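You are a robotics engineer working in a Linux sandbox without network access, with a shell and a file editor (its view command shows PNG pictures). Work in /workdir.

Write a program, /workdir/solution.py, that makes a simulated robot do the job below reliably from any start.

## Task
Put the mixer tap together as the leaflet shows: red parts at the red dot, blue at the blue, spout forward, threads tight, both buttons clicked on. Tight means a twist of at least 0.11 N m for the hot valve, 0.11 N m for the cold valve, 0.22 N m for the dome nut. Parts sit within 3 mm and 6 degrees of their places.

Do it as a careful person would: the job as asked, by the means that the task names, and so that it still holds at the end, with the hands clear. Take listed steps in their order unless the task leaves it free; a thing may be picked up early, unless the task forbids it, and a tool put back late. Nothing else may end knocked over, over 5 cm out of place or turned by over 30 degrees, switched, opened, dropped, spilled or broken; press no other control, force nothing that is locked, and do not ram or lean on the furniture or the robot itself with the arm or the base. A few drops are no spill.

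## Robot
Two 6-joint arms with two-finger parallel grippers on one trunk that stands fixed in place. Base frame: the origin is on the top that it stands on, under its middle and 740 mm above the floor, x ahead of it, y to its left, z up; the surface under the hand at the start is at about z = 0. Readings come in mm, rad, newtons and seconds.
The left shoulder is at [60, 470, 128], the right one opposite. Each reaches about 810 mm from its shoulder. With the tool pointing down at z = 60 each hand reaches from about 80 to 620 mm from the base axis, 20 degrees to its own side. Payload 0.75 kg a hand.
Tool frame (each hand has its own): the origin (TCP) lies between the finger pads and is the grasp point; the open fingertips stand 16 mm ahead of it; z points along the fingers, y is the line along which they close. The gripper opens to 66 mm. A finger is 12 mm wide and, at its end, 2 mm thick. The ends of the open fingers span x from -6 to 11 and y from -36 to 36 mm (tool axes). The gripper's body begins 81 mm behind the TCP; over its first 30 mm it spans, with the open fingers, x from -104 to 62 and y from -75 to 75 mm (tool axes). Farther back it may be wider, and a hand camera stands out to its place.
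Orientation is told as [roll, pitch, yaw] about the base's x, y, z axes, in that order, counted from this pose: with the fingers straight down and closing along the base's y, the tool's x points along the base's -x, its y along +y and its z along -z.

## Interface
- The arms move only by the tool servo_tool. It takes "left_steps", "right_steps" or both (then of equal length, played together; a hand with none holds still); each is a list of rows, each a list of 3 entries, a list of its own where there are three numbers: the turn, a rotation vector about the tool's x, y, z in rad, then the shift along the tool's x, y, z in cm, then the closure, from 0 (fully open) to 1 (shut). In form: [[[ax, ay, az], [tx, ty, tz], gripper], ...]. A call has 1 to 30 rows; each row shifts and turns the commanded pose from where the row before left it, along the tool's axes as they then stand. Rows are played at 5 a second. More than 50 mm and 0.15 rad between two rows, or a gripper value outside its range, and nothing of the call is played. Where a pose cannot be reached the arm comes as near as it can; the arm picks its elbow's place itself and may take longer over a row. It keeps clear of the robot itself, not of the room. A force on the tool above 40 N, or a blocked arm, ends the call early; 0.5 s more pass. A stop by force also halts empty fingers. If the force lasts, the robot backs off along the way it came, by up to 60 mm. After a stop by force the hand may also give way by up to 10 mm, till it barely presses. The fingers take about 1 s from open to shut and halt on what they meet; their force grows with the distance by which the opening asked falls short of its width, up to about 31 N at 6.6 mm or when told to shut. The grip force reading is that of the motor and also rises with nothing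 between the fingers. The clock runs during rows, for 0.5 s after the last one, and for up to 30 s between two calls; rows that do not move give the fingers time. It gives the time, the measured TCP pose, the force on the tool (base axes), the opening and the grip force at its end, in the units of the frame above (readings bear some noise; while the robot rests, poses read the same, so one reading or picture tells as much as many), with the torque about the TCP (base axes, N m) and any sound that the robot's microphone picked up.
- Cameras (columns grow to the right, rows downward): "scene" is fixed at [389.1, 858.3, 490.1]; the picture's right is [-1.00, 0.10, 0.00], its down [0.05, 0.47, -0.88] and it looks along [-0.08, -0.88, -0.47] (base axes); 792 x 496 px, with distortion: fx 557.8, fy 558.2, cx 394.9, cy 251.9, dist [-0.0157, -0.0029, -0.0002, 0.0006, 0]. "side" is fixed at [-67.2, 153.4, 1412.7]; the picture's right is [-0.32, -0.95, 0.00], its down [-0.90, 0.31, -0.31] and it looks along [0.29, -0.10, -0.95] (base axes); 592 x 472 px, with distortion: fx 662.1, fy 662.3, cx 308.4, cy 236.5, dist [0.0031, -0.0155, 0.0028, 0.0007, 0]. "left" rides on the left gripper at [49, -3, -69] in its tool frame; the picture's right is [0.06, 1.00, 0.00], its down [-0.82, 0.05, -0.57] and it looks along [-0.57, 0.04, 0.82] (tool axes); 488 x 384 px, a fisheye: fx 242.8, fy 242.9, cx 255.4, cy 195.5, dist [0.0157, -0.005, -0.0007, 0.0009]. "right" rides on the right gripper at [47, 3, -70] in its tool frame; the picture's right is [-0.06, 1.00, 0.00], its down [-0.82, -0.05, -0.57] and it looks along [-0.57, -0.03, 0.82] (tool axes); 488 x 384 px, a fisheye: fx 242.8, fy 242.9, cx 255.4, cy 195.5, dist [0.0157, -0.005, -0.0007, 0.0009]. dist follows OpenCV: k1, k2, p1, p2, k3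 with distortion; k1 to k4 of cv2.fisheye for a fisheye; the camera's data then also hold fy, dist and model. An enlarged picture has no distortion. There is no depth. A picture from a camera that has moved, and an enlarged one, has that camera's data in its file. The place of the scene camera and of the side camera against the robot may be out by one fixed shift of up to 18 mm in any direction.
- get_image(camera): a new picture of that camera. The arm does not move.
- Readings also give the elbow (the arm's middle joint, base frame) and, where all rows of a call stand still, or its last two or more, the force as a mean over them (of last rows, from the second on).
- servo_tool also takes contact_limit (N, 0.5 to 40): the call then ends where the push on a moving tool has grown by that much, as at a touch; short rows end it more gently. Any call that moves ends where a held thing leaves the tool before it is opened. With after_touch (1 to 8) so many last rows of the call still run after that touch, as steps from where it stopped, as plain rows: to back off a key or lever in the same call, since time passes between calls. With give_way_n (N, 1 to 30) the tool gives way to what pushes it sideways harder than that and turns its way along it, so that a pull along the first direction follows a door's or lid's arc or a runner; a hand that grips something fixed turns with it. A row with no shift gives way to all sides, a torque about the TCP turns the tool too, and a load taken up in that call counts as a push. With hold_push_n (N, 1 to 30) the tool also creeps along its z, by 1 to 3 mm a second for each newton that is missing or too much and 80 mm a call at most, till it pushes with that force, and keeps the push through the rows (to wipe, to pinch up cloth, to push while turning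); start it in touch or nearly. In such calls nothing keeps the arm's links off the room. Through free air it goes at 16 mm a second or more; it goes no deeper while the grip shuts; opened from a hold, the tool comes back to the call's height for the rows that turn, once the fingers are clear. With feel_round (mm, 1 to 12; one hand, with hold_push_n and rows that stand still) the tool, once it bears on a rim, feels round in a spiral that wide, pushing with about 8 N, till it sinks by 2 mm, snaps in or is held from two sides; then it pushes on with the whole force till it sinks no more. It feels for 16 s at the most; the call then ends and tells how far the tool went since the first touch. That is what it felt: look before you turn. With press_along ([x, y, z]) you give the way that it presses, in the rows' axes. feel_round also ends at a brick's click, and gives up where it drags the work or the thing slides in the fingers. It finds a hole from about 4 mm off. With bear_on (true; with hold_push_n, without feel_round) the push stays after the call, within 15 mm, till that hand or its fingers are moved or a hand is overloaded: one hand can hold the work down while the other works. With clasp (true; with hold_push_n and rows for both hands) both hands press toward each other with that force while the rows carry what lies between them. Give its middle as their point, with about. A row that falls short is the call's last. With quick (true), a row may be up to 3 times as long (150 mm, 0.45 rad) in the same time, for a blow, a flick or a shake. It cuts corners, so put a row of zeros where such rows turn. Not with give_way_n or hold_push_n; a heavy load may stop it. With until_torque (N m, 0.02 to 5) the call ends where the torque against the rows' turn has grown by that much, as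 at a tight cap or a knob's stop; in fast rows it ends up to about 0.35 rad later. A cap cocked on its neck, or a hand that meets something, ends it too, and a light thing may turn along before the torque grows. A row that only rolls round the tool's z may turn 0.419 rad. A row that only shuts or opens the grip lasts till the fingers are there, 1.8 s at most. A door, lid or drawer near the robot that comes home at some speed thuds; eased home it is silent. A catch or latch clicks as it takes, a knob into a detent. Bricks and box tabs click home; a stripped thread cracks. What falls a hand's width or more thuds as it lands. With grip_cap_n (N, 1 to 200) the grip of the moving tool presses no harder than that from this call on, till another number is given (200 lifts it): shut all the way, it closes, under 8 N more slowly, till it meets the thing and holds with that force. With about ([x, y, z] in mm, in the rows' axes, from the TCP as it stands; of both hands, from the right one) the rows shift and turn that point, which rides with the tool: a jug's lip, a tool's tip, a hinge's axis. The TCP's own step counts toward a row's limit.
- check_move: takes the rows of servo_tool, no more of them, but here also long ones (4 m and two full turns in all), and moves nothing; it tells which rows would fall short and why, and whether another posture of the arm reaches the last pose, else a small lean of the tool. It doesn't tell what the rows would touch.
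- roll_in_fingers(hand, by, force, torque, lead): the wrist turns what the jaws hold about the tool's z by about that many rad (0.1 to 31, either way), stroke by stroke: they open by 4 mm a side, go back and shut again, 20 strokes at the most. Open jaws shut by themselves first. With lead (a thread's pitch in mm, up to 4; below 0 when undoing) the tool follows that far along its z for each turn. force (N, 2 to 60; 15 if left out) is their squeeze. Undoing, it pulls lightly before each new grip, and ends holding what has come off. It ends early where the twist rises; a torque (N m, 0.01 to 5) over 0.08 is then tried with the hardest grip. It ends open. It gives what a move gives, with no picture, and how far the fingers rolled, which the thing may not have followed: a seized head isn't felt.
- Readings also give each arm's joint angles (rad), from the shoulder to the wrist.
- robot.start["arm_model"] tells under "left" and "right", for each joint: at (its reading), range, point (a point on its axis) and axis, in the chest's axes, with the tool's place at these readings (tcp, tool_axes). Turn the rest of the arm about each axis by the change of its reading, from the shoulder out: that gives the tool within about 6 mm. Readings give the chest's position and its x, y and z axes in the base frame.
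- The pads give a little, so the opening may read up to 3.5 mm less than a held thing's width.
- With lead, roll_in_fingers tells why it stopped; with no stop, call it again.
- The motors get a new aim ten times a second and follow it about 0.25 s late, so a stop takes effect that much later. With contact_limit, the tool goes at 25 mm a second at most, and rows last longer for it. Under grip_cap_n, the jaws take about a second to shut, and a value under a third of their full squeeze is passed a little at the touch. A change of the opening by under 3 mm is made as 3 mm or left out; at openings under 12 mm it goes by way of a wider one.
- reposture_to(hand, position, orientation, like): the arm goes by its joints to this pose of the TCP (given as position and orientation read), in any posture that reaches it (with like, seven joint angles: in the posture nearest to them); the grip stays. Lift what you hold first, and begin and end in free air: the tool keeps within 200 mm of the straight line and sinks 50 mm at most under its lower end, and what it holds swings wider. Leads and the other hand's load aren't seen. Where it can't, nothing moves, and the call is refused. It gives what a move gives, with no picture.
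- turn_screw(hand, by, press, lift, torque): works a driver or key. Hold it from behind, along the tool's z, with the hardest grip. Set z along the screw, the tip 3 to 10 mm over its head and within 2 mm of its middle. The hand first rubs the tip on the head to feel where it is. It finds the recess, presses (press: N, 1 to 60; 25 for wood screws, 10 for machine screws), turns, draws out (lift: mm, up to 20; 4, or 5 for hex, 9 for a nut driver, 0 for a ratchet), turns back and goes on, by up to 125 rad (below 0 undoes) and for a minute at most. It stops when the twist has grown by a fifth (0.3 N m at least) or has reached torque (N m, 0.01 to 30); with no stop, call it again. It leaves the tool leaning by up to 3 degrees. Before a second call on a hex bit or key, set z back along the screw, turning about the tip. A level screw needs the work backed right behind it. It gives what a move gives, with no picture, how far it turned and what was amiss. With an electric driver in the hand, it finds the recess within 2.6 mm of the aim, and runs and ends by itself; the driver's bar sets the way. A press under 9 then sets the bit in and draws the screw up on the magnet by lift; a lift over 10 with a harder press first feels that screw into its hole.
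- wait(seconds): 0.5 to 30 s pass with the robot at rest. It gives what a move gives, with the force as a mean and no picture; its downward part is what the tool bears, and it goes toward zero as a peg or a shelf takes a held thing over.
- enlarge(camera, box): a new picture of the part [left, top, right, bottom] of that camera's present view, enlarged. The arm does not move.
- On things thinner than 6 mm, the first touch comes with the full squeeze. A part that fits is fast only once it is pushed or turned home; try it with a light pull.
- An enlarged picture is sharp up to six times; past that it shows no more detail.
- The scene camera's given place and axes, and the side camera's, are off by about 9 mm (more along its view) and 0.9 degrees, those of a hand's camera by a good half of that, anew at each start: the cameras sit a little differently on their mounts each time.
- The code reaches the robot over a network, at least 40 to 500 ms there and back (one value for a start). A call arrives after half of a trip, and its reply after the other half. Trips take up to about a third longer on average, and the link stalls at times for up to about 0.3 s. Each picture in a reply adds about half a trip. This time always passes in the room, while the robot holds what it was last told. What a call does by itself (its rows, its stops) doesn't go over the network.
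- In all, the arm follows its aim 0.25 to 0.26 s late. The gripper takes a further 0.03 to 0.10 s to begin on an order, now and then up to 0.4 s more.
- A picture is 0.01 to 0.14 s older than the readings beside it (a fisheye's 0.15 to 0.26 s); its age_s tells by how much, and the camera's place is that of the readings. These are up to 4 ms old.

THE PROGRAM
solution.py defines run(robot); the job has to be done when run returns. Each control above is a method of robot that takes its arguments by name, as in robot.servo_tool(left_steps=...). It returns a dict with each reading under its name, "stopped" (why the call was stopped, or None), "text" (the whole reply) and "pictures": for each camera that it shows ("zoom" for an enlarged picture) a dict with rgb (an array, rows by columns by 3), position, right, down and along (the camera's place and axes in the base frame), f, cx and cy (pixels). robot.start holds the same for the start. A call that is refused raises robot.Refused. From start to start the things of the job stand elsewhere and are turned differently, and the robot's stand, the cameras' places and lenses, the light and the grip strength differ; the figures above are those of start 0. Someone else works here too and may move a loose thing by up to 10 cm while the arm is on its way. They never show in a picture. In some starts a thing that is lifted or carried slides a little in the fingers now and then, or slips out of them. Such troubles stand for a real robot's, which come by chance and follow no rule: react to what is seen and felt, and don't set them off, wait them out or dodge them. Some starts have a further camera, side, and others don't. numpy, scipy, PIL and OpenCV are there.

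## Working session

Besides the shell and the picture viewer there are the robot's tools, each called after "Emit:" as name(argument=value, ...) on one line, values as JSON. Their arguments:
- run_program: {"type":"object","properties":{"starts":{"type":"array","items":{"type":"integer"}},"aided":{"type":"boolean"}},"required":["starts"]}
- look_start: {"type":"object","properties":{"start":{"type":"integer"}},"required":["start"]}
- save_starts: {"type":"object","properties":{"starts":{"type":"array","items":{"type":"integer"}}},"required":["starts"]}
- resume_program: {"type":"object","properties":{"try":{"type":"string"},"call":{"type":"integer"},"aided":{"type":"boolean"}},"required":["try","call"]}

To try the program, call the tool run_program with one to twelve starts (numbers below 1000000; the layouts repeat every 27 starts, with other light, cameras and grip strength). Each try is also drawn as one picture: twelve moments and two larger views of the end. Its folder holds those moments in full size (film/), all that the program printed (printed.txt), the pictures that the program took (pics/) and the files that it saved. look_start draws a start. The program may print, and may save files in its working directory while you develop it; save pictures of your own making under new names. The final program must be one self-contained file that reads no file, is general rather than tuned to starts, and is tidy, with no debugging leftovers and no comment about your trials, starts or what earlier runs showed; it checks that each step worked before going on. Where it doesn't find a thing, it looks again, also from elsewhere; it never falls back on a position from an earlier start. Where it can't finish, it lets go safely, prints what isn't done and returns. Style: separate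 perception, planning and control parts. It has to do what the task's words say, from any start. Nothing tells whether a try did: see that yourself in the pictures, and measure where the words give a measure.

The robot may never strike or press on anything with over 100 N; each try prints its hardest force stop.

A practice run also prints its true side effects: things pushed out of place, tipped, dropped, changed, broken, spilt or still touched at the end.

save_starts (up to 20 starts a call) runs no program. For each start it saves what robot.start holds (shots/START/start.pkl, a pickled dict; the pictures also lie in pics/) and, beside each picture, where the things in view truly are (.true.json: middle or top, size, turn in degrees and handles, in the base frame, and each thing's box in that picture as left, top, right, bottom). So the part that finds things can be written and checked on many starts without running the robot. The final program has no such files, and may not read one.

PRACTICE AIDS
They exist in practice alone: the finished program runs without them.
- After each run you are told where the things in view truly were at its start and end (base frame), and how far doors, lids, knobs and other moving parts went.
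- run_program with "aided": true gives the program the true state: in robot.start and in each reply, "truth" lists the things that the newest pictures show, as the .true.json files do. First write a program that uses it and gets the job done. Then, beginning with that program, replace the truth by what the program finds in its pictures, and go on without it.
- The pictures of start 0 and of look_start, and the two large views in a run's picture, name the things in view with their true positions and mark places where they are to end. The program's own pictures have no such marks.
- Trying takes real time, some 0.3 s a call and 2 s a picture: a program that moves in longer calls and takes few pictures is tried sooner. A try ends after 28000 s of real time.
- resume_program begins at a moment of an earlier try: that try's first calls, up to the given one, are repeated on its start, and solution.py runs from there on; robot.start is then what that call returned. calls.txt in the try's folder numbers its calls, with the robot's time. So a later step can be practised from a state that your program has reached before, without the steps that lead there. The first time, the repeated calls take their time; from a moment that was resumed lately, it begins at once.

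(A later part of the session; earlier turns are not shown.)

Emit:
run_program(starts=[54,59,30,33,44,52])

```text
start 54: the program ran to its end; ended at 1166 s after 728 calls; force stops 0; side effects: none; picture: runs/028_start54/film.png
truly, at the start (base frame, mm): tap body middle [351.0, -45.0, 68.0], turned 176.0 degrees; valve shroud middle [483.0, 419.0, 22.0], turned 69.0 degrees; cross handle middle [109.0, 223.0, 10.0], turned 141.0 degrees; glide ring middle [471.0, 351.0, 19.0], turned -81.0 degrees; valve shroud middle [534.0, -214.0, 18.0], turned 171.0 degrees; cross handle middle [129.0, -228.0, 10.0], turned 26.0 degrees; glide ring middle [480.0, -381.0, 19.0], turned -90.0 degrees; check valve middle [382.0, 186.0, 32.0], turned -9.0 degrees; swivel spout middle [359.0, -405.0, 22.0], turned -41.0 degrees; hot valve middle [533.0, 334.0, 19.0], turned -159.0 degrees; hot button middle [281.0, 399.0, 15.0], turned 45.0 degrees; cold valve middle [331.0, -369.0, 19.0], turned -36.0 degrees; cold button middle [216.0, -388.0, 15.0], turned 83.0 degrees; dome nut middle [382.0, 370.0, 25.0], turned 47.0 degrees; drying board middle [373.0, 299.0, 10.0], turned -81.0 degrees; drying board middle [375.0, -345.0, 21.0], turned -90.0 degrees
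truly, at the end (base frame, mm): tap body middle [230.0, -22.0, 68.0], turned 164.0 degrees; valve shroud middle [143.0, 2.0, 96.0], turned -7.0 degrees; cross handle middle [143.0, 3.0, 119.0], turned 164.0 degrees; glide ring middle [229.0, -22.0, 120.0], turned -131.0 degrees; valve shroud middle [317.0, -46.0, 96.0], turned 164.0 degrees; cross handle middle [317.0, -46.0, 119.0], turned -15.0 degrees; glide ring middle [230.0, -22.0, 77.0], turned -31.0 degrees; check valve middle [230.0, -22.0, 124.0], turned -40.0 degrees; swivel spout middle [251.0, 46.0, 123.0], turned 162.0 degrees; hot valve middle [317.0, -47.0, 99.0], turned 47.0 degrees; hot button middle [317.0, -47.0, 136.0], turned 47.0 degrees; cold valve middle [144.0, 3.0, 99.0], turned -1.0 degrees; cold button middle [144.0, 3.0, 136.0], turned 109.0 degrees; dome nut middle [230.0, -22.0, 140.0], turned 13.0 degrees; drying board middle [375.0, -345.0, 21.0], turned -90.0 degrees; drying board middle [373.0, 299.0, 10.0], turned -81.0 degrees
The tap is put together.
calls 728 real 1464 s

start 59: the program ran to its end; ended at 1334 s after 741 calls; force stops 0; side effects: none; picture: runs/028_start59/film.png
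truly, at the start (base frame, mm): tap body middle [316.0, -67.0, 68.0], turned 0.0 degrees; valve shroud middle [524.0, 256.0, 22.0], turned -90.0 degrees; cross handle middle [252.0, 213.0, 18.0], turned -131.0 degrees; glide ring middle [480.0, 314.0, 19.0], turned -89.0 degrees; valve shroud middle [481.0, -338.0, 22.0], turned 20.0 degrees; cross handle middle [140.0, -237.0, 10.0], turned 51.0 degrees; glide ring middle [492.0, -396.0, 19.0], turned -90.0 degrees; check valve middle [319.0, 196.0, 32.0], turned -29.0 degrees; swivel spout middle [368.0, -471.0, 36.0], turned 58.0 degrees; hot valve middle [408.0, 340.0, 19.0], turned 115.0 degrees; hot button middle [220.0, 342.0, 15.0], turned -17.0 degrees; cold valve middle [532.0, -337.0, 19.0], turned -23.0 degrees; cold button middle [217.0, -356.0, 9.0], turned -95.0 degrees; dome nut middle [397.0, 404.0, 23.0], turned 65.0 degrees; drying board middle [376.0, 277.0, 10.0], turned -89.0 degrees; drying board middle [386.0, -361.0, 21.0], turned -90.0 degrees
truly, at the end (base frame, mm): tap body middle [228.0, -21.0, 68.0], turned -12.0 degrees; valve shroud middle [140.0, -2.0, 96.0], turned -154.0 degrees; cross handle middle [140.0, -3.0, 119.0], turned -102.0 degrees; glide ring middle [229.0, -22.0, 77.0], turned -147.0 degrees; valve shroud middle [316.0, -40.0, 96.0], turned 69.0 degrees; cross handle middle [317.0, -39.0, 119.0], turned -12.0 degrees; glide ring middle [229.0, -21.0, 120.0], turned -74.0 degrees; check valve middle [228.0, -21.0, 124.0], turned -55.0 degrees; swivel spout middle [214.0, -91.0, 123.0], turned -12.0 degrees; hot valve middle [140.0, -3.0, 99.0], turned 39.0 degrees; hot button middle [140.0, -3.0, 136.0], turned -30.0 degrees; cold valve middle [316.0, -40.0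, 99.0], turned -106.0 degrees; cold button middle [316.0, -40.0, 136.0], turned 63.0 degrees; dome nut middle [228.0, -21.0, 140.0], turned -53.0 degrees; drying board middle [387.0, -361.0, 21.0], turned -90.0 degrees; drying board middle [376.0, 277.0, 10.0], turned -89.0 degrees
Trying again: the tap body slid out of the fingers
The tap is put together.
calls 741 real 1596 s

start 30: the program ran to its end; ended at 1271 s after 786 calls; force stops 0; side effects: none; picture: runs/028_start30/film.png
truly, at the start (base frame, mm): tap body middle [368.0, -19.0, 68.0], turned -45.0 degrees; valve shroud middle [416.0, 388.0, 22.0], turned 66.0 degrees; cross handle middle [235.0, 238.0, 18.0], turned 61.0 degrees; glide ring middle [474.0, 323.0, 19.0], turned -92.0 degrees; valve shroud middle [364.0, -386.0, 22.0], turned -106.0 degrees; cross handle middle [237.0, -280.0, 18.0], turned -122.0 degrees; glide ring middle [496.0, -370.0, 19.0], turned -89.0 degrees; check valve middle [478.0, 193.0, 32.0], turned 118.0 degrees; swivel spout middle [383.0, -504.0, 16.0], turned 14.0 degrees; hot valve middle [387.0, 182.0, 19.0], turned 138.0 degrees; hot button middle [299.0, 294.0, 15.0], turned 5.0 degrees; cold valve middle [339.0, -257.0, 19.0], turned 114.0 degrees; cold button middle [162.0, -304.0, 7.0], turned 105.0 degrees; dome nut middle [543.0, 228.0, 21.0], turned -35.0 degrees; drying board middle [368.0, 290.0, 10.0], turned -92.0 degrees; drying board middle [390.0, -336.0, 21.0], turned -89.0 degrees
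truly, at the end (base frame, mm): tap body middle [258.0, -3.0, 68.0], turned -42.0 degrees; valve shroud middle [324.0, -62.0, 96.0], turned -31.0 degrees; cross handle middle [191.0, 58.0, 119.0], turned 48.0 degrees; glide ring middle [258.0, -2.0, 120.0], turned -142.0 degrees; valve shroud middle [191.0, 57.0, 96.0], turned -49.0 degrees; cross handle middle [324.0, -63.0, 119.0], turned -42.0 degrees; glide ring middle [258.0, -2.0, 77.0], turned -41.0 degrees; check valve middle [258.0, -2.0, 124.0], turned 76.0 degrees; swivel spout middle [210.0, -54.0, 123.0], turned -43.0 degrees; hot button middle [191.0, 58.0, 136.0], turned -34.0 degrees; cold valve middle [325.0, -63.0, 99.0], turned -42.0 degrees; cold button middle [325.0, -63.0, 136.0], turned 110.0 degrees; dome nut middle [258.0, -3.0, 140.0], turned -125.0 degrees; drying board middle [390.0, -336.0, 21.0], turned -89.0 degrees; drying board middle [368.0, 290.0, 10.0], turned -91.0 degrees; yellow towel middle [284.0, 696.0, 15.0], its own corners [[179.0, 569.0, 1.0], [370.0, 578.0, 2.0], [381.0, 819.0, 1.0], [188.0, 813.0, 1.0]], 33% lying open
Trying again: the hot shroud is not where it was
The tap is put together.
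calls 786 real 1611 s

start 33: the program ran to its end; ended at 1212 s after 712 calls; force stops 1, the hardest at 40 N; side effects: none; picture: runs/028_start33/film.png
truly, at the start (base frame, mm): tap body middle [361.0, 76.0, 68.0], turned -88.0 degrees; valve shroud middle [447.0, 500.0, 22.0], turned -89.0 degrees; cross handle middle [270.0, 322.0, 18.0], turned -35.0 degrees; glide ring middle [488.0, 425.0, 19.0], turned -91.0 degrees; valve shroud middle [478.0, -267.0, 22.0], turned -165.0 degrees; cross handle middle [174.0, -172.0, 10.0], turned 161.0 degrees; glide ring middle [500.0, -326.0, 19.0], turned -91.0 degrees; check valve middle [378.0, 286.0, 32.0], turned -100.0 degrees; swivel spout middle [339.0, -387.0, 19.0], turned -74.0 degrees; hot valve middle [548.0, 387.0, 12.0], turned -38.0 degrees; hot button middle [203.0, 452.0, 7.0], turned -69.0 degrees; cold valve middle [387.0, -270.0, 19.0], turned -76.0 degrees; cold button middle [308.0, -289.0, 15.0], turned -39.0 degrees; dome nut middle [429.0, 278.0, 25.0], turned 172.0 degrees; drying board middle [382.0, 390.0, 10.0], turned -91.0 degrees; drying board middle [395.0, -288.0, 21.0], turned -91.0 degrees
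truly, at the end (base frame, mm): tap body middle [312.0, 32.0, 68.0], turned -85.0 degrees; valve shroud middle [304.0, 122.0, 96.0], turned -149.0 degrees; cross handle middle [304.0, 122.0, 119.0], turned 5.0 degrees; glide ring middle [312.0, 32.0, 77.0], turned -141.0 degrees; valve shroud middle [320.0, -58.0, 96.0], turned -130.0 degrees; cross handle middle [320.0, -58.0, 119.0], turned 95.0 degrees; glide ring middle [313.0, 32.0, 120.0], turned -72.0 degrees; swivel spout middle [241.0, 25.0, 123.0], turned -85.0 degrees; hot valve middle [304.0, 122.0, 99.0], turned 2.0 degrees; hot button middle [304.0, 122.0, 136.0], turned -37.0 degrees; cold valve middle [320.0, -57.0, 99.0], turned -34.0 degrees; cold button middle [320.0, -57.0, 136.0], turned -15.0 degrees; dome nut middle [312.0, 32.0, 140.0], turned 127.0 degrees; drying board middle [388.0, 390.0, 10.0], turned -91.0 degrees; drying board middle [396.0, -288.0, 21.0], turned -91.0 degrees
The tap is put together.
calls 712 real 1483 s

start 44: the program ran to its end; ended at 1290 s after 759 calls; force stops 0; side effects: none; picture: runs/028_start44/film.png
truly, at the start (base frame, mm): tap body middle [339.0, -8.0, 68.0], turned 6.0 degrees; valve shroud middle [411.0, 328.0, 22.0], turned -73.0 degrees; cross handle middle [286.0, 153.0, 14.0], turned -73.0 degrees; glide ring middle [480.0, 321.0, 19.0], turned -90.0 degrees; valve shroud middle [541.0, -397.0, 18.0], turned 71.0 degrees; cross handle middle [147.0, -223.0, 10.0], turned 20.0 degrees; glide ring middle [465.0, -442.0, 19.0], turned -98.0 degrees; check valve middle [568.0, 214.0, 8.0], turned -68.0 degrees; swivel spout middle [319.0, -465.0, 51.0], turned -98.0 degrees; hot valve middle [514.0, 383.0, 19.0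], turned 78.0 degrees; hot button middle [46.0, 249.0, 7.0], turned -105.0 degrees; cold valve middle [320.0, -405.0, 19.0], turned -43.0 degrees; cold button middle [233.0, -311.0, 15.0], turned -115.0 degrees; dome nut middle [316.0, 398.0, 25.0], turned 26.0 degrees; drying board middle [375.0, 285.0, 10.0], turned -90.0 degrees; drying board middle [366.0, -391.0, 21.0], turned -98.0 degrees
truly, at the end (base frame, mm): tap body middle [232.0, 18.0, 68.0], turned 7.0 degrees; valve shroud middle [143.0, 7.0, 96.0], turned -135.0 degrees; cross handle middle [321.0, 27.0, 119.0], turned -83.0 degrees; glide ring middle [232.0, 18.0, 77.0], turned -141.0 degrees; valve shroud middle [321.0, 27.0, 96.0], turned 121.0 degrees; cross handle middle [143.0, 7.0, 119.0], turned 7.0 degrees; glide ring middle [232.0, 18.0, 120.0], turned 2.0 degrees; check valve middle [232.0, 17.0, 124.0], turned -110.0 degrees; swivel spout middle [241.0, -52.0, 123.0], turned 7.0 degrees; hot valve middle [143.0, 7.0, 99.0], turned 66.0 degrees; hot button middle [143.0, 7.0, 136.0], turned -77.0 degrees; cold valve middle [322.0, 28.0, 99.0], turned -69.0 degrees; cold button middle [322.0, 28.0, 136.0], turned -60.0 degrees; dome nut middle [232.0, 18.0, 140.0], turned -40.0 degrees; drying board middle [366.0, -391.0, 21.0], turned -98.0 degrees; drying board middle [375.0, 286.0, 10.0], turned -90.0 degrees
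Trying again: the tap body is not where it was
The tap is put together.
calls 759 real 1616 s

start 52: the program ran to its end; ended at 1423 s after 878 calls; force stops 2, the hardest at 40 N; side effects: none; picture: runs/028_start52/film.png
truly, at the start (base frame, mm): tap body middle [422.0, -8.0, 68.0], turned -114.0 degrees; valve shroud middle [507.0, 402.0, 22.0], turned -137.0 degrees; cross handle middle [157.0, 273.0, 10.0], turned 104.0 degrees; glide ring middle [480.0, 321.0, 19.0], turned -90.0 degrees; valve shroud middle [376.0, -212.0, 18.0], turned 45.0 degrees; cross handle middle [300.0, -333.0, 18.0], turned -74.0 degrees; glide ring middle [480.0, -381.0, 19.0], turned -90.0 degrees; check valve middle [322.0, 309.0, 32.0], turned -163.0 degrees; swivel spout middle [339.0, -425.0, 51.0], turned -90.0 degrees; hot valve middle [372.0, 372.0, 19.0], turned 128.0 degrees; hot button middle [282.0, 151.0, 9.0], turned 8.0 degrees; cold valve middle [516.0, -435.0, 19.0], turned 54.0 degrees; cold button middle [178.0, -272.0, 7.0], turned 74.0 degrees; dome nut middle [420.0, 299.0, 25.0], turned -76.0 degrees; drying board middle [375.0, 285.0, 10.0], turned -90.0 degrees; leaflet middle [665.0, 2.0, 133.0], turned -89.0 degrees
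truly, at the end (base frame, mm): tap body middle [246.0, -31.0, 68.0], turned -113.0 degrees; valve shroud middle [282.0, 52.0, 96.0], turned 166.0 degrees; cross handle middle [281.0, 52.0, 119.0], turned 67.0 degrees; glide ring middle [247.0, -31.0, 120.0], turned -148.0 degrees; valve shroud middle [211.0, -113.0, 96.0], turned 61.0 degrees; cross handle middle [300.0, -333.0, 18.0], turned -75.0 degrees; glide ring middle [246.0, -31.0, 77.0], turned -45.0 degrees; swivel spout middle [182.0, -1.0, 123.0], turned -115.0 degrees; hot valve middle [282.0, 52.0, 99.0], turned 10.0 degrees; hot button middle [282.0, 151.0, 9.0], turned 8.0 degrees; cold valve middle [211.0, -113.0, 99.0], turned -18.0 degrees; cold button middle [178.0, -272.0, 7.0], turned 74.0 degrees; dome nut middle [246.0, -31.0, 140.0], turned -115.0 degrees; drying board middle [375.0, -345.0, 21.0], turned -90.0 degrees; drying board middle [375.0, 285.0, 10.0], turned -90.0 degrees; yellow towel middle [284.0, 696.0, 15.0], its own corners [[179.0, 569.0, 1.0], [370.0, 578.0, 2.0], [381.0, 819.0, 1.0], [187.0, 813.0, 1.0]], 33% lying open
Trying again: the tap body slid out of the fingers
Trying again: the tap body is not where it was
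Trying again: the tap body is not where it was
Trying again: the tap body is not where it was
Trying again: the tap body is not where it was
Trying again: the tap body is not where it was
Trying again: the tap body is not where it was
Trying again: the tap body is not where it was
Giving up: the tap body is not where it was
Not done: hot handle, cold handle, hot button, cold button
calls 878 real 1771 s
```

```bash
cd /workdir; awk '/install hot handle/{p=1} p' runs/028_start52/log.txt | grep -v "sweep" | cut -c1-170 | head -60; grep -h "STOPPED" runs/028_*/log.txt | cut -c1-200; for s in 54 59 30 33 44 52; do echo $s snaps $(grep -c "HEARD snap" runs/028_start$s/log.txt) clicks $(grep -c "== click" runs/028_start$s/log.txt) $(grep HEARD runs/028_start$s/log.txt | grep -v snap| cut -c1-60); done
```

```text
[610 1059s] ===== install hot handle real 1206
[610 1059s]  pick hot handle left at [158.4 271.3   0.3] tilt 3 hold (14, 6) lean 0 open 40
[613 1069s]    fit handle 0.68 213 [-0.6 -1.9 -0.2 -2.5  1.  -0.6]
[617 1074s]   trim [ 0.6 -1.2] l w39.8 F[1.1, 0.5, 1.2]
[619 1076s]   grip 0 l w23.7 F[-0.5, 0.3, 4.8]
[619 1076s]   closed off by [ 0.   0.3 -1.4 -0.1 -0.1 -0.1]
[620 1077s] == offer  hot handle real 1222
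[623 1084s]    tap 0.64 410 [ 0.3  0.  -0.7  0.7  0.2 -0.1] at [249.  -32.3  -0.1]
[623 1084s]    fit handle 0.66 175 [ 1.2  1.1  0.4  1.   0.1 -0.3]
[623 1084s]   in hand l w23.7 F[-5.0, 9.2, -4.2] lie [ 2.1 -1.9 46.4] tilt 0.2 yaw -90
[626 1086s]    tap 0.63 363 [-0.2  0.  -0.   0.   0.   0. ] at [248.8 -32.3  -0.1]
[626 1086s]    fit handle 0.65 176 [-0.3  0.1 -0.3  0.1  0.2  0.1]
[626 1086s]   in hand l w23.7 F[1.3, -1.6, 2.1] lie [ 0.7 -1.2 33.6] tilt 0.2 yaw -90
[630 1091s]   trim [0.5 0.2] l w23.7 F[-1.9, 3.2, -0.2] lie [ 0.4  0.3 31.2] tilt 0.5 yaw -90
[632 1093s]    fit handle 0.70 188 [-0.  -0.4 -0.8  0.2 -0.3 -0.5]
[632 1093s]   in hand l w23.7 F[-0.1, -0.8, 3.3] lie [-0.2  0.2 16.4] tilt 0.2 yaw -90
[634 1096s]   push 4.0 l w23.7 F[-2.9, 3.9, 5.9] lie [-0.3  0.4 -0.5] tilt 0.3 yaw -90
[635 1097s]   push 8.0 l w23.7 F[-1.2, 1.4, 12.1] lie [-0.3  0.4 -0.6] tilt 0.4 yaw -90
[636 1098s]   push 12.0 l w23.7 F[-2.4, 4.9, 14.2] lie [-0.3  0.4 -0.6] tilt 0.6 yaw -90
[638 1101s]   grip 36 l w35.6 F[-1.8, 3.7, -1.9]
[642 1106s]    tap 0.46 394 [ 0.6  0.6  2.3 -0.1 -0.3  0.1] at [249.4 -31.6   2.2]
[642 1106s] PRINT Trying again: the tap body is not where it was
[642 1106s] == recover real 1276
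[647 1117s] ===== install hot handle real 1285
[647 1117s]  pick hot handle left at [284.2  50.1 109.5] tilt 2 hold (14, 6) lean 0 open 40
[649 1120s]    fit handle 0.64 190 [-0.5  0.8 -0.4 -0.6 -0.6  0.7]
[650 1122s]   trim [0.5 0.2] l w39.6 F[5.1, -10.3, 2.2]
[652 1124s]   grip 0 l w23.5 F[3.6, -6.5, 0.2]
[652 1124s]   closed off by [-1.2 -1.3  1.  -0.2 -0.1  0.1]
[653 1126s] == offer  hot handle real 1294
[656 1127s]    tap 0.64 399 [ 0.7 -0.8  0.3  0.5  0.2  0.1] at [249.3 -32.3   0.3]
[656 1127s]    fit handle 0.66 175 [ 1.1  0.2  0.6 -0.4  0.4  0.2]
[656 1127s]   in hand l w23.2 F[1.1, -2.1, -4.5] lie [ 0.4 -0.4 45. ] tilt 0.7 yaw -90
[659 1129s]    tap 0.61 360 [-0.5 -0.3 -0.5  0.   0.1 -0. ] at [248.8 -32.5  -0.1]
[659 1129s]    fit handle 0.64 172 [-0.5 -0.1 -0.5 -0.2 -0.2 -0.3]
[659 1129s]   in hand l w23.2 F[0.6, -2.0, 1.8] lie [-0.8  0.3 35.1] tilt 0.6 yaw -90
[661 1132s]   trim [-0.2 -0.1] l w23.2 F[1.0, -2.2, 2.2] lie [-0.1 -0.2 33.3] tilt 0.4 yaw -90
[663 1134s]    fit handle 0.72 192 [ 0.5 -0.4 -0.2  0.1 -0.3 -0. ]
[663 1134s]   in hand l w23.2 F[1.8, -2.7, 1.4] lie [ 0.   0.1 15.4] tilt 0.6 yaw -90
[665 1138s]   push 4.0 l w23.2 F[1.7, -3.9, 11.6] lie [ 0.6  0.9 -0.2] tilt 0.6 yaw -89
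[666 1139s]   push 8.0 l w23.2 F[3.0, -5.5, 14.3] lie [ 0.5  1.1 -0.3] tilt 1.2 yaw -89
[667 1140s]   push 12.0 l w23.2 F[5.3, -9.4, 18.8] lie [ 0.6  1.2 -0.5] tilt 1.5 yaw -89
[669 1142s]   grip 36 l w36.3 F[4.5, -8.8, 2.0]
[673 1147s]    tap 0.45 383 [ 0.5  1.1  2.5 -0.1 -0.3  0. ] at [249.3 -31.5   2.4]
[673 1147s] PRINT Trying again: the tap body is not where it was
[673 1147s] == recover real 1333
[678 1158s] ===== install hot handle real 1344
[678 1158s]  pick hot handle left at [282.9  48.8 108.6] tilt 1 hold (14, 6) lean 0 open 40
[680 1162s]    fit handle 0.65 194 [0.1 1.2 0.3 1.9 0.4 0.1]
[682 1164s]   trim [ 0.4 -0.6] l w40.0 F[-0.3, -0.9, 1.1]
[684 1167s]   grip 0 l w23.7 F[-0.4, -2.7, 6.4]
[684 1167s]   closed off by [-1.  -0.7 -1.3 -0.1  0.1 -0.3]
[685 1168s] == offer  hot handle real 1358
[688 1170s]    tap 0.65 394 [-0.3 -1.3  0.1  0.5  0.3  0.1] at [248.7 -32.5   0.1]
[688 1170s]    fit handle 0.65 177 [ 0.6  0.3  0.3 -0.4 -0.2 -0.6]
[688 1170s]   in hand l w23.7 F[4.6, -9.3, -0.5] lie [ 0.9 -3.3 43.1] tilt 0.5 yaw -90
[691 1172s]    tap 0.63 371 [ 0.2 -0.2 -0.3  0.   0.1  0. ] at [248.8 -32.8  -0.2]
[691 1172s]    fit handle 0.65 176 [ 0.1  0.2  0.1  0.4  0.4 -0. ]
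[691 1172s]   in hand l w23.7 F[1.0, -0.4, 1.1] lie [-0.3  1.  34.5] tilt 0.2 yaw -90
[692 1174s]   trim [0.6 0.1] l w23.7 F[-0.5, 2.6, -0.7] lie [ 0.6  0.2 33.9] tilt 0.3 yaw -90
[227 403s] STOPPED stopped in row 6 (left hand): the torque grew by the amount asked; the commanded pose is now the mea
[309 533s] STOPPED stopped in row 27 (right hand): the torque grew by the amount asked; the commanded pose is now the m
[574 957s] STOPPED stopped in row 9 (right hand): the torque grew by the amount asked; the commanded pose is now the me
[80 182s] STOPPED stopped in row 4 (left hand): the force on the tool passed its limit at 40 N (the readings are from 
[155 321s] STOPPED stopped in row 30 (left hand): the torque grew by the amount asked; the commanded pose is now the me
[269 490s] STOPPED stopped in row 7 (right hand): the torque grew by the amount asked; the commanded pose is now the me
[505 883s] STOPPED stopped in row 10 (left hand): the torque grew by the amount asked; the commanded pose is now the me
[222 418s] STOPPED stopped in row 8 (left hand): the torque grew by the amount asked; the commanded pose is now the mea
[316 576s] STOPPED stopped in row 4 (left hand): the torque grew by the amount asked; the commanded pose is now the mea
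[516 892s] STOPPED stopped in row 10 (left hand): the torque grew by the amount asked; the commanded pose is now the me
[122 263s] STOPPED stopped in row 4 (right hand): the held thing left the tool; the commanded pose is now the measured 
[149 318s] STOPPED stopped in row 4 (right hand): the force on the tool passed its limit at 40 N (the readings are from
[232 466s] STOPPED stopped in row 10 (left hand): the torque grew by the amount asked; the commanded pose is now the me
[314 605s] STOPPED stopped in row 7 (right hand): the torque grew by the amount asked; the commanded pose is now the me
[476 836s] STOPPED stopped in row 1 (left hand): the force on the tool passed its limit at 40 N (the readings are from 
[528 933s] STOPPED stopped in row 6 (right hand): the torque grew by the amount asked; the commanded pose is now the me
[181 346s] STOPPED stopped in row 4 (right hand): the torque grew by the amount asked; the commanded pose is now the me
[275 492s] STOPPED stopped in row 28 (left hand): the torque grew by the amount asked; the commanded pose is now the me
[502 822s] STOPPED stopped in row 10 (right hand): the torque grew by the amount asked; the commanded pose is now the m
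[120 245s] STOPPED stopped in row 4 (right hand): the held thing left the tool; the commanded pose is now the measured 
[224 436s] STOPPED stopped in row 29 (right hand): the torque grew by the amount asked; the commanded pose is now the m
[305 569s] STOPPED stopped in row 10 (right hand): the torque grew by the amount asked; the commanded pose is now the m
[494 883s] STOPPED stopped in row 8 (right hand): the torque grew by the amount asked; the commanded pose is now the me
54 snaps 2 clicks 0
59 snaps 2 clicks 0
30 snaps 2 clicks 0
33 snaps 2 clicks 0
44 snaps 2 clicks 0
52 snaps 0 clicks 0
```

```bash
cd /workdir && for s in 54 59 30 33 44 52; do echo "#### $s"; awk '/== draw_in/{p=1} /install hot valve/{p=0} p' runs/028_start$s/log.txt | grep -v "sweep\|   fit\|trim\|closed off" | cut -c1-130; done; ls runs/028_start52/fits | tail -30 | tr '\n' ' '
```

```text
#### 54
[70 164s] == draw_in real 178
[73 172s]    tap 0.76 619 [-0.4  1.6  0.6 -0.1  0.2  0.1] at [350.9 -44.8   0.6]
[79 180s]   grip 0 r w41.3 F[-4.8, -8.2, 1.8]
[80 181s]   drag [348.3 -42.5  81.3] r w41.1 F[0.1, -20.4, -3.7]
[81 182s]   drag [327.9 -54.3  79.9] r w41.3 F[17.2, 11.1, 0.5]
[82 184s]   drag [317.2 -47.9  80.9] r w41.1 F[-1.1, -19.2, -0.4]
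[83 185s]   drag [296.9 -60.9  79.1] r w41.3 F[16.6, 11.6, -1.5]
[84 187s]   drag [283.3 -44.1  78.9] r w41.3 F[-2.8, -19.5, -0.7]
[85 188s]   drag [263.3 -57.6  77.4] r w41.3 F[16.2, 12.6, -0.7]
[86 190s]   drag [252.7 -19.3  78.7] r w41.4 F[-1.8, -15.9, -0.1]
[87 191s]   drag [232.6 -37.1  76.8] r w41.4 F[15.0, 13.1, -1.3]
[88 192s]   drag [212.4  -0.1  77.9] r w39.7 F[-2.6, -18.5, -0.2]
[89 194s]   drag [207.7 -23.8  76.8] r w40.0 F[-1.6, 19.0, -3.3]
[90 195s]   drag [224.2  -6.2  78.5] r w39.5 F[-9.2, -16.2, -0.2]
[91 197s]   drag [218.  -17.   76.9] r w39.2 F[8.8, 18.9, -2.9]
[94 200s]   grip 54 r w54.1 F[-1.5, -4.3, -1.0]
[97 203s]    tap 0.64 485 [10.  -7.1  1.1 -0.2 -0.3 -8.5] at [230.7 -24.5   1.1]
#### 59
[104 216s] == draw_in real 249
[108 227s]    tap 0.60 436 [-1.   0.4  1.  -0.2  0.1  0.1] at [311.6 -66.3   1. ]
[114 235s]   grip 0 r w41.4 F[-2.6, -4.4, 3.5]
[115 237s]   drag [307.6 -61.5  81.3] r w41.2 F[3.2, -17.6, 0.6]
[116 238s]   drag [284.5 -73.7  79.4] r w41.2 F[17.0, 10.7, -3.2]
[117 240s]   drag [274.1 -36.5  79.6] r w41.4 F[-3.5, -18.9, 0.5]
[118 241s]   drag [254.  -51.2  78. ] r w41.3 F[17.8, 14.9, -2.6]
[119 243s]   drag [233.7 -12.7  77.7] r w39.8 F[-3.7, -18.0, 0.0]
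[120 245s] STOPPED stopped in row 4 (right hand): the held thing left the tool; the commanded pose is now the measured 
[120 245s]   drag [182.6 -28.2  81.4] r w0.0 F[-0.9, -3.6, -0.4]
[123 249s]   grip 54 r w54.2 F[-1.2, -3.2, -1.0]
[124 251s] PRINT Trying again: the tap body slid out of the fingers
[124 251s] == recover real 280
[126 253s]   grip 54 r w54.2 F[1.5, 3.9, 0.4]
[130 265s] == draw_in real 292
[134 277s]    tap 0.69 467 [-1.6 -0.  -0.2 -0.4  0.1 -0.2] at [224.7 -41.3  -0.2]
[138 282s]   grip 0 r w41.4 F[-0.2, -0.6, 2.9]
[139 284s]   drag [221.3 -12.7  77.8] r w41.3 F[-4.7, -20.9, -1.9]
[142 287s]   grip 54 r w54.2 F[1.0, 2.2, -0.3]
[145 290s]    tap 0.72 467 [ 1.3  1.2 -0.1 -0.4  0.1 -2.4] at [225.1 -15.8  -0.1]
#### 30
[129 237s] == draw_in real 300
[134 253s]    tap 0.75 491 [-0.8  2.5  0.2 -0.   0.   0.1] at [372.  -11.6   0.2]
[139 260s]   grip 0 r w41.3 F[-4.6, -7.3, 1.1]
[140 261s]   drag [368.4 -10.6  77.5] r w41.3 F[-0.9, -20.6, -6.8]
[141 263s]   drag [345.4 -22.   77.6] r w41.3 F[19.1, 17.1, -5.1]
[142 264s]   drag [332.3 -14.8  77.4] r w41.3 F[-2.2, -19.9, -7.1]
[143 265s]   drag [308.2 -27.4  76.9] r w41.3 F[15.7, 12.6, -4.9]
[144 267s]   drag [297.1 -14.9  77.4] r w41.3 F[-1.6, -20.7, -6.9]
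[145 268s]   drag [275.2 -27.7  76.8] r w41.3 F[13.0, 12.6, -0.6]
[146 270s]   drag [264.7   9.1  77.4] r w41.3 F[-3.0, -22.0, 0.3]
[147 271s]   drag [237.   -5.9  76.8] r w41.0 F[11.4, 17.9, 0.9]
[148 273s]   drag [252.8  16.4  77.9] r w41.0 F[-10.0, -16.2, -0.6]
[149 274s]   drag [250.4   7.1  77. ] r w41.0 F[7.0, 21.5, 0.1]
[152 278s]   grip 54 r w54.1 F[1.6, 4.6, 1.0]
[155 280s]    tap 0.49 310 [ 8.4 -5.5  2.  -1.2 -0.7  2.8] at [261.    2.8   2. ]
#### 33
[68 160s] == draw_in real 171
[71 168s]    tap 0.76 552 [ 1.8 -0.7  0.8  0.3 -0.6  0.2] at [361.3  75.9   0.8]
[75 174s]   grip 0 l w41.4 F[-5.1, 7.5, 1.4]
[76 176s]   drag [359.8  65.   78.7] l w41.6 F[-2.6, 18.3, -3.6]
[77 178s]   drag [330.   74.4  77.1] l w41.4 F[15.9, -10.6, 0.5]
[78 179s]   drag [330.4  46.2  76.7] l w41.8 F[-3.8, 18.7, -2.3]
[79 181s]   drag [312.6  48.1  75.9] l w41.4 F[15.5, -12.1, -4.8]
[80 182s] STOPPED stopped in row 4 (left hand): the force on the tool passed its limit at 40 N (the readings are from 
[80 182s]   drag [306.9  28.7  76.6] l w41.4 F[5.1, -10.3, 4.4]
[83 186s]   grip 54 l w53.9 F[2.9, -5.6, 4.1]
[86 188s]    tap 0.78 564 [ 4.7  0.6  0.3  0.3 -0.6 -1.6] at [313.7  31.3   0.3]
#### 44
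[99 216s] == draw_in real 246
[104 229s]    tap 0.71 460 [-1.1  2.   0.1 -0.  -0.1  0. ] at [337.1  -5.2   0.1]
[110 237s]   grip 0 r w41.3 F[-0.5, 0.7, 8.1]
[111 238s]   drag [332.7  -4.7  81.5] r w41.1 F[4.8, -13.0, -5.5]
[112 240s]   drag [311.3 -19.8  80.7] r w41.3 F[17.0, 17.2, -4.7]
[113 241s]   drag [299.3 -12.1  81.2] r w41.1 F[-1.9, -22.4, -3.0]
[114 243s]   drag [282.4 -23.7  80.1] r w41.3 F[16.9, 16.0, -3.4]
[115 244s]   drag [271.8  12.3  81.3] r w41.1 F[-5.5, -21.3, -1.8]
[116 246s]   drag [252.6  -7.   78.9] r w41.3 F[14.6, 18.5, 0.1]
[117 247s]   drag [237.9  27.3  80.3] r w41.3 F[-3.1, -23.2, 0.0]
[118 249s]   drag [224.5   4.4  78. ] r w41.3 F[10.7, 18.5, -0.2]
[119 250s]   drag [223.3  14.1  79.9] r w41.1 F[-5.2, -22.5, -0.3]
[122 253s]   grip 54 r w54.1 F[-2.1, -7.1, -1.8]
[125 256s]    tap 0.46 291 [13.  -6.4  0.1 -1.6 -2.7 -1.2] at [238.4   5.7   0.1]
[125 256s] PRINT Trying again: the tap body is not where it was
[125 256s] == recover real 286
[127 258s]   grip 54 r w54.1 F[-1.4, -5.7, -1.8]
[132 273s] == draw_in real 299
#### 52
[107 234s] == draw_in real 261
[112 248s]    tap 0.66 501 [ 1.1  1.1  2.   0.  -0.3  0.3] at [424.6  -7.4   2. ]
[116 254s]   grip 0 r w41.4 F[-7.7, -12.2, 2.3]
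[117 255s]   drag [415.9  -5.8  82.6] r w41.2 F[-1.6, -19.8, -2.4]
[118 257s]   drag [386.5 -14.4  80.3] r w41.2 F[15.9, 17.3, -0.2]
[119 258s]   drag [378.8 -12.4  81.1] r w41.2 F[-2.6, -21.7, 0.7]
[120 260s]   drag [350.2 -21.9  79.5] r w41.2 F[14.3, 14.3, -0.1]
[121 261s]   drag [342.3 -22.3  80.7] r w41.2 F[0.3, -20.8, -0.5]
[122 263s] STOPPED stopped in row 4 (right hand): the held thing left the tool; the commanded pose is now the measured 
[122 263s]   drag [284.5 -22.9  81.5] r w0.0 F[-0.7, -4.6, -0.7]
[125 267s]   grip 54 r w53.6 F[-1.4, -4.7, -0.6]
[126 269s] PRINT Trying again: the tap body slid out of the fingers
[126 269s] == recover real 293
[128 271s]   grip 54 r w53.6 F[1.0, 2.2, -0.3]
[132 286s] == draw_in real 306
[136 300s]    tap 0.69 507 [ 0.2  0.6  2.   0.2 -0.2  0.2] at [360.  -27.7   2. ]
[142 308s]   grip 0 r w41.6 F[-2.1, -3.2, 3.6]
[143 309s]   drag [353.8 -25.5  83.2] r w41.9 F[-0.4, -19.7, -3.2]
[144 310s]   drag [326.2 -36.7  80.4] r w41.9 F[18.2, 17.9, -0.8]
[145 312s]   drag [314.  -32.4  80.8] r w41.9 F[-2.2, -21.7, -1.8]
[146 314s]   drag [286.7 -44.3  78.9] r w41.9 F[14.4, 13.2, 0.0]
[147 315s]   drag [272.5 -34.1  79.8] r w42.1 F[0.3, -17.9, -0.5]
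[148 317s]   drag [249.5 -44.3  79. ] r w41.9 F[16.3, 15.4, 0.1]
[149 318s] STOPPED stopped in row 4 (right hand): the force on the tool passed its limit at 40 N (the readings are from
[149 318s]   drag [237.6 -26.1  79.9] r w41.4 F[3.8, 13.0, 2.7]
[152 322s]   grip 54 r w54.3 F[1.9, 5.1, 3.4]
[155 324s]    tap 0.57 414 [ 8.8 -1.   3.3  0.2 -0.7  2.9] at [249.9 -31.5   3.3]
0728_handle.jpg 0738_tap.jpg 0745_handle.jpg 0755_handle.jpg 0755_tap.jpg 0758_handle.jpg 0758_tap.jpg 0763_handle.jpg 0773_tap.jpg 0780_handle.jpg 0788_handle.jpg 0788_tap.jpg 0791_handle.jpg 0791_tap.jpg 0793_handle.jpg 0803_tap.jpg 0810_handle.jpg 0817_handle.jpg 0817_tap.jpg 0820_handle.jpg 0820_tap.jpg 0825_handle.jpg 0835_tap.jpg 0842_handle.jpg 0852_handle.jpg 0852_tap.jpg 0855_handle.jpg 0855_tap.jpg 0862_handle.jpg 0872_tap.jpg 
```

```bash
cd /workdir && cat dev/mont.py; cat src/b_pic.py; ls runs/028_start52/pics | sed -n 1,3p; ls runs/028_start52/pics | grep -i "^64[0-3]\|^064[0-3]"
```

```text
import sys,cv2,numpy as np
def mont(files,out,cols,scale=1.0,labels=True):
    ims=[]
    for f in files:
        im=cv2.imread(f) if isinstance(f,str) else f
        if im is None: continue
        im=cv2.resize(im,None,fx=scale,fy=scale,interpolation=cv2.INTER_AREA if scale<1 else cv2.INTER_CUBIC)
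        if labels and isinstance(f,str): cv2.putText(im,f[-28:],(3,12),0,0.4,(0,255,255),1)
        ims.append(im)
    h=max(i.shape[0] for i in ims); w=max(i.shape[1] for i in ims)
    rows=(len(ims)+cols-1)//cols
    M=np.zeros((rows*h,cols*w,3),np.uint8)
    for k,im in enumerate(ims):
        r,c=divmod(k,cols); M[r*h:r*h+im.shape[0],c*w:c*w+im.shape[1]]=im
    cv2.imwrite(out,M)
if __name__=='__main__':
    mont(sys.argv[4:],sys.argv[1],int(sys.argv[2]),float(sys.argv[3]))
# ======================================================================================
# Perception: pictures and edge fitting
# ======================================================================================

DARK = 14  # added to the brightness that a contrast is measured against, so grain in the shade counts little
TONES = np.array([[0.33, 0.34, 0.33], [0.9, 0.0, -0.9], [-0.6, 1.2, -0.6]], np.float32)


class Picture:
    """One picture, with the best known pose of its camera in the room."""

    def __init__(self, data, pose=None):
        self.rgb = np.ascontiguousarray(data["rgb"])
        self.height, self.width = self.rgb.shape[:2]
        self.focal = np.array([data["f"], data.get("fy", data["f"])])
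        self.centre = np.array([data["cx"], data["cy"]])
        self.fisheye = data["dist"] if data.get("model") == "fisheye" else None
        axes = np.column_stack([data["right"], data["down"], data["along"]])
        self.told = frame(Rotation.from_matrix(axes).as_matrix(), data["position"])
        self.pose = self.told if pose is None else pose
        self.screen = None
        self._tones, self._directions = {}, {}

    def project(self, points):
        """Pixels of points given in the camera's frame."""
        if self.fisheye is None:
            return points[..., :2] / np.maximum(points[..., 2:], 1e-3) * self.focal + self.centre
        radius = np.linalg.norm(points[..., :2], axis=-1, keepdims=True) + 1e-9
        return points[..., :2] / radius * self._bend(np.arctan2(radius, points[..., 2:])) * self.focal + self.centre

    def _bend(self, angle):
        k, square = self.fisheye, angle * angle
        return angle * (1 + square * (k[0] + square * (k[1] + square * (k[2] + square * k[3]))))

    def pixels(self, points):
        return self.project(apply(inverse(self.pose), points))

    def rays(self, pixels):
        """Directions in the room of these pixels."""
        plane = (np.asarray(pixels, float) - self.centre) / self.focal
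        if self.fisheye is None:
            rays = np.concatenate([plane, np.ones_like(plane[..., :1])], -1)
        else:
            angle = bent = np.linalg.norm(plane, axis=-1, keepdims=True) + 1e-9
            for _ in range(4):
                angle = angle + bent - self._bend(angle)
            rays = np.concatenate([plane / bent * np.sin(angle), np.cos(angle)], -1)
        return unit(rays) @ self.pose[:3, :3].T

    def on_plane(self, pixels, z):
        rays = self.rays(pixels)
        return self.pose[:3, 3] + rays * ((z - self.pose[2, 3]) / np.minimum(rays[..., 2:], -1e-3))

    def contains(self, pixels, margin=3):
        return ((pixels >= margin) & (pixels < [self.width - margin, self.height - margin])).all(-1)

    def tones(self, blur):
        """Brightness and two colour differences."""
        if blur not in self._tones:
            self._tones[blur] = cv2.transform(cv2.GaussianBlur(self.rgb.astype(np.float32), (0, 0), blur), TONES)
        return self._tones[blur]

    def directions(self, shrink):
        if shrink not in self._directions:
            small = cv2.resize(self.tones(0.7), None, fx=1 / shrink, fy=1 / shrink, interpolation=cv2.INTER_AREA)
            self._directions[shrink] = direction_maps(small)
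        return self._directions[shrink]

    def scale(self, point):
        """Pixels a millimetre at this point."""
        return self.focal[0] / norm(point - self.pose[:3, 3])


def sample(image, pixels):
    grid = np.ascontiguousarray(pixels, np.float32)
    return cv2.remap(image, grid, None, cv2.INTER_LINEAR, borderMode=cv2.BORDER_REPLICATE)


class Contour:
    """The samples of a shape's outline that one picture shows, and the edges found across them."""

    def __init__(self, picture, shape, pose, screens=(), most=None):
        self.picture = picture
        self.to_camera = inverse(picture.pose)
        local = self.to_camera @ pose
        eye = inverse(local)[:3, 3]
        points, tangents, lifted, weights = shape.outline(eye)
        seen = apply(local, points)
        keep = np.flatnonzero((weights > 0) & (seen[:, 2] > 10) & picture.contains(picture.project(seen)))
        if most and len(keep) > most:
            keep = keep[np.linspace(0, len(keep) - 1, most).astype(int)]
        keep = keep[~shape.hides(lifted[keep], eye)]
        for screen in filter(None, (picture.screen, *screens)):
            keep = keep[~screen.hides(apply(pose, lifted[keep]), picture.pose[:3, 3])]
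        seen, tangents = seen[keep], tangents[keep] @ local[:3, :3].T
        self.index, self.points = keep, points[keep]
        self.pixels = picture.project(seen)
        self.planes = unit(np.cross(seen, tangents))
        run = picture.project(seen + 0.1 * tangents) - self.pixels
        self.tangents = unit(run)
        self.normals = self.tangents[:, ::-1] * [1, -1]
        self.gain = 10 * ((picture.project(seen + 0.1 * self.planes) - self.pixels) * self.normals).sum(1)
        lengths = np.minimum(10 * np.linalg.norm(run, axis=1) / (np.abs(self.gain) + 1e-9), 1)
        cell = 1.2 * picture.scale(pose[:3, 3])  # samples that fall together count once
        cells = (self.pixels // cell).astype(int) @ [1, 331] % 8191
        self.weights = weights[keep] * lengths / np.maximum(np.bincount(cells, lengths)[cells] / 1.6, 1)

    def search(self, reach, blur):
        """Finds the edges within reach pixels of each sample."""
        step = max(0.5, 0.6 * blur)
        count = int(reach / step) + 2
        offsets = np.arange(-count, count + 1) * step
        line = self.pixels[:, None] + offsets[None, :, None] * self.normals[:, None]
        tones = self.picture.tones(blur)
        lanes = [sample(tones, line + k * (1 + blur) * self.tangents[:, None]) for k in (-1, 0, 1)]
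        profile = sum(lanes) / 3
        rise = np.linalg.norm(profile[:, 2:] - profile[:, :-2], axis=2) / (2 * step)
        sideways = np.linalg.norm(lanes[2] - lanes[0], axis=2)[:, 1:-1] / (2 + 2 * blur)
        before, peak, after = rise[:, :-2], rise[:, 1:-1], rise[:, 2:]
        contrast = (peak - 1.2 * sideways[:, 1:-1]).clip(0) * (blur + 0.7) * 2.5 / (profile[:, 2:-2, 0] + DARK)
        self.strength = ((peak > before) & (peak >= after)) * contrast ** 2 / (contrast ** 2 + 0.1 ** 2)
        self.offsets = offsets[2:-2] + step * 0.5 * (before - after) / np.minimum(before + after - 2 * peak, -1e-9)
        return self

    def misfit(self, pose):
        """How far each sample has gone along its normal at this pose, and the rates of that."""
        room = apply(pose, self.points)
        scale = self.gain[:, None] * self.planes
        gone = (scale * apply(self.to_camera, room)).sum(1)
        pull = scale @ self.to_camera[:3, :3]
        return gone, np.hstack([pull, np.cross(room - pose[:3, 3], pull)])

    def match(self, gone, sigma):
        """The likeliest edge for each sample, and the trust in it."""
        errors = self.offsets - gone[:, None]
        likely = self.strength * np.exp(-0.5 * np.minimum((errors / sigma) ** 2, 50))
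        best = likely.argmax(1)[:, None]
        return np.take_along_axis(errors, best, 1)[:, 0], np.take_along_axis(likely, best, 1)[:, 0]


class Fit:
    """A shape's pose, how much of its outline the pictures bear out, and how firmly they fix it."""

    def __init__(self, pose, score=0.0, support=0.0, information=None):
        self.pose, self.score, self.support = pose, score, support
        self.information = np.zeros((6, 6)) if information is None else information
        self.merit = score * support


def firmness(position_mm, turn_deg, axes=np.eye(3)):
    """Information matrix of a guess with these standard errors along the given axes."""
    both = np.kron(np.eye(2), axes[:3, :3])
    return both / np.r_[np.broadcast_to(position_mm, 3), np.radians(np.broadcast_to(turn_deg, 3))] ** 2 @ both.T


def fit_shape(pictures, shape, pose, prior, sigmas=(6, 3, 1.5, 1), screens=(), anchor=None):
    """Moves the shape till its outline lies on the pictures' edges, from coarse to fine."""
    anchor = pose if anchor is None else anchor
    for sigma in sigmas:
        contours = [Contour(picture, shape, pose, screens) for picture in pictures]
        contours = [c.search(2.5 * sigma + 1, 0.7 if sigma < 2.5 else 1.2 if sigma < 5 else 2.0)
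                    for c in contours if len(c.points) > 5]
        if not contours:
            return Fit(pose)
        for _ in range(4):
            information, pull, support, total = np.zeros((6, 6)), np.zeros(6), 0.0, 1e-9
            for contour in contours:
                gone, rates = contour.misfit(pose)
                errors, trust = contour.match(gone, sigma)
                weighted = rates.T * (trust * contour.weights / (2 * sigma) ** 2)
                information += weighted @ rates
                pull += weighted @ errors
                support += trust @ contour.weights
                total += contour.weights.sum()
            pose = nudged(pose, np.linalg.solve(information + prior, pull + prior @ difference(pose, anchor)))
    return Fit(pose, float(support / total), float(support), information)


DIRECTIONS = 8


def direction_maps(tones):
    """For each of eight edge directions, how strongly such an edge shows near each pixel."""
    gx, gy = cv2.Sobel(tones, cv2.CV_32F, 1, 0, scale=0.125), cv2.Sobel(tones, cv2.CV_32F, 0, 1, scale=0.125)
    add = np.ones((1, 3), np.float32)
    xx, yy, xy = (cv2.transform(product, add) for product in (gx * gx, gy * gy, gx * gy))
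    energy = np.hypot(xx - yy, 2 * xy) + 1e-9
    strength = energy / (energy + (0.035 * (tones[..., 0] + DARK)) ** 2)
    maps = []
    for angle in np.arange(DIRECTIONS) * 2 * np.pi / DIRECTIONS:
        agreement = 0.5 + ((xx - yy) * np.float32(np.cos(angle)) + 2 * xy * np.float32(np.sin(angle))) / (2 * energy)
        agreement *= agreement
        agreement *= agreement
        maps.append(cv2.GaussianBlur(strength * agreement * agreement, (0, 0), 0.8))
    maps = np.array(maps)
    return maps - 0.7 * maps.mean(0)


def slide(maps, pixels, normals, weights, reach, most=150):
    """Scores of a set of edge samples for every shift within reach."""
    pick = np.linspace(0, len(pixels) - 1, min(most, len(pixels))).astype(int)
    bins = np.round(np.arctan2(normals[pick, 1], normals[pick, 0]) * DIRECTIONS / np.pi).astype(int) % DIRECTIONS
    size = 2 * reach + 1
    scores = np.zeros((size, size), np.float32)
    for k, (x, y), weight in zip(bins, np.round(pixels[pick]).astype(int) - reach, weights[pick].astype(np.float32)):
        left, top = max(-x, 0), max(-y, 0)
        window = maps[k, y + top:max(y + size, 0), x + left:max(x + size, 0)]
        scores[top:top + window.shape[0], left:left + window.shape[1]] += weight * window
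    return scores / (weights[pick].sum() + 1e-9)


def peaks(scores, count, apart):
    """The highest separate maxima of a map, as (value, [x, y])."""
    tops = cv2.dilate(scores, np.ones((2 * apart + 1, 2 * apart + 1), np.uint8))
    rows, columns = np.nonzero((scores >= tops) & (scores > 0))
    order = np.argsort(-scores[rows, columns])[:count]
    return [(float(scores[rows[k], columns[k]]), np.array([columns[k], rows[k]], float)) for k in order]
000_left.json
000_left.png
000_right.json
641_zoom.json
641_zoom.png
```

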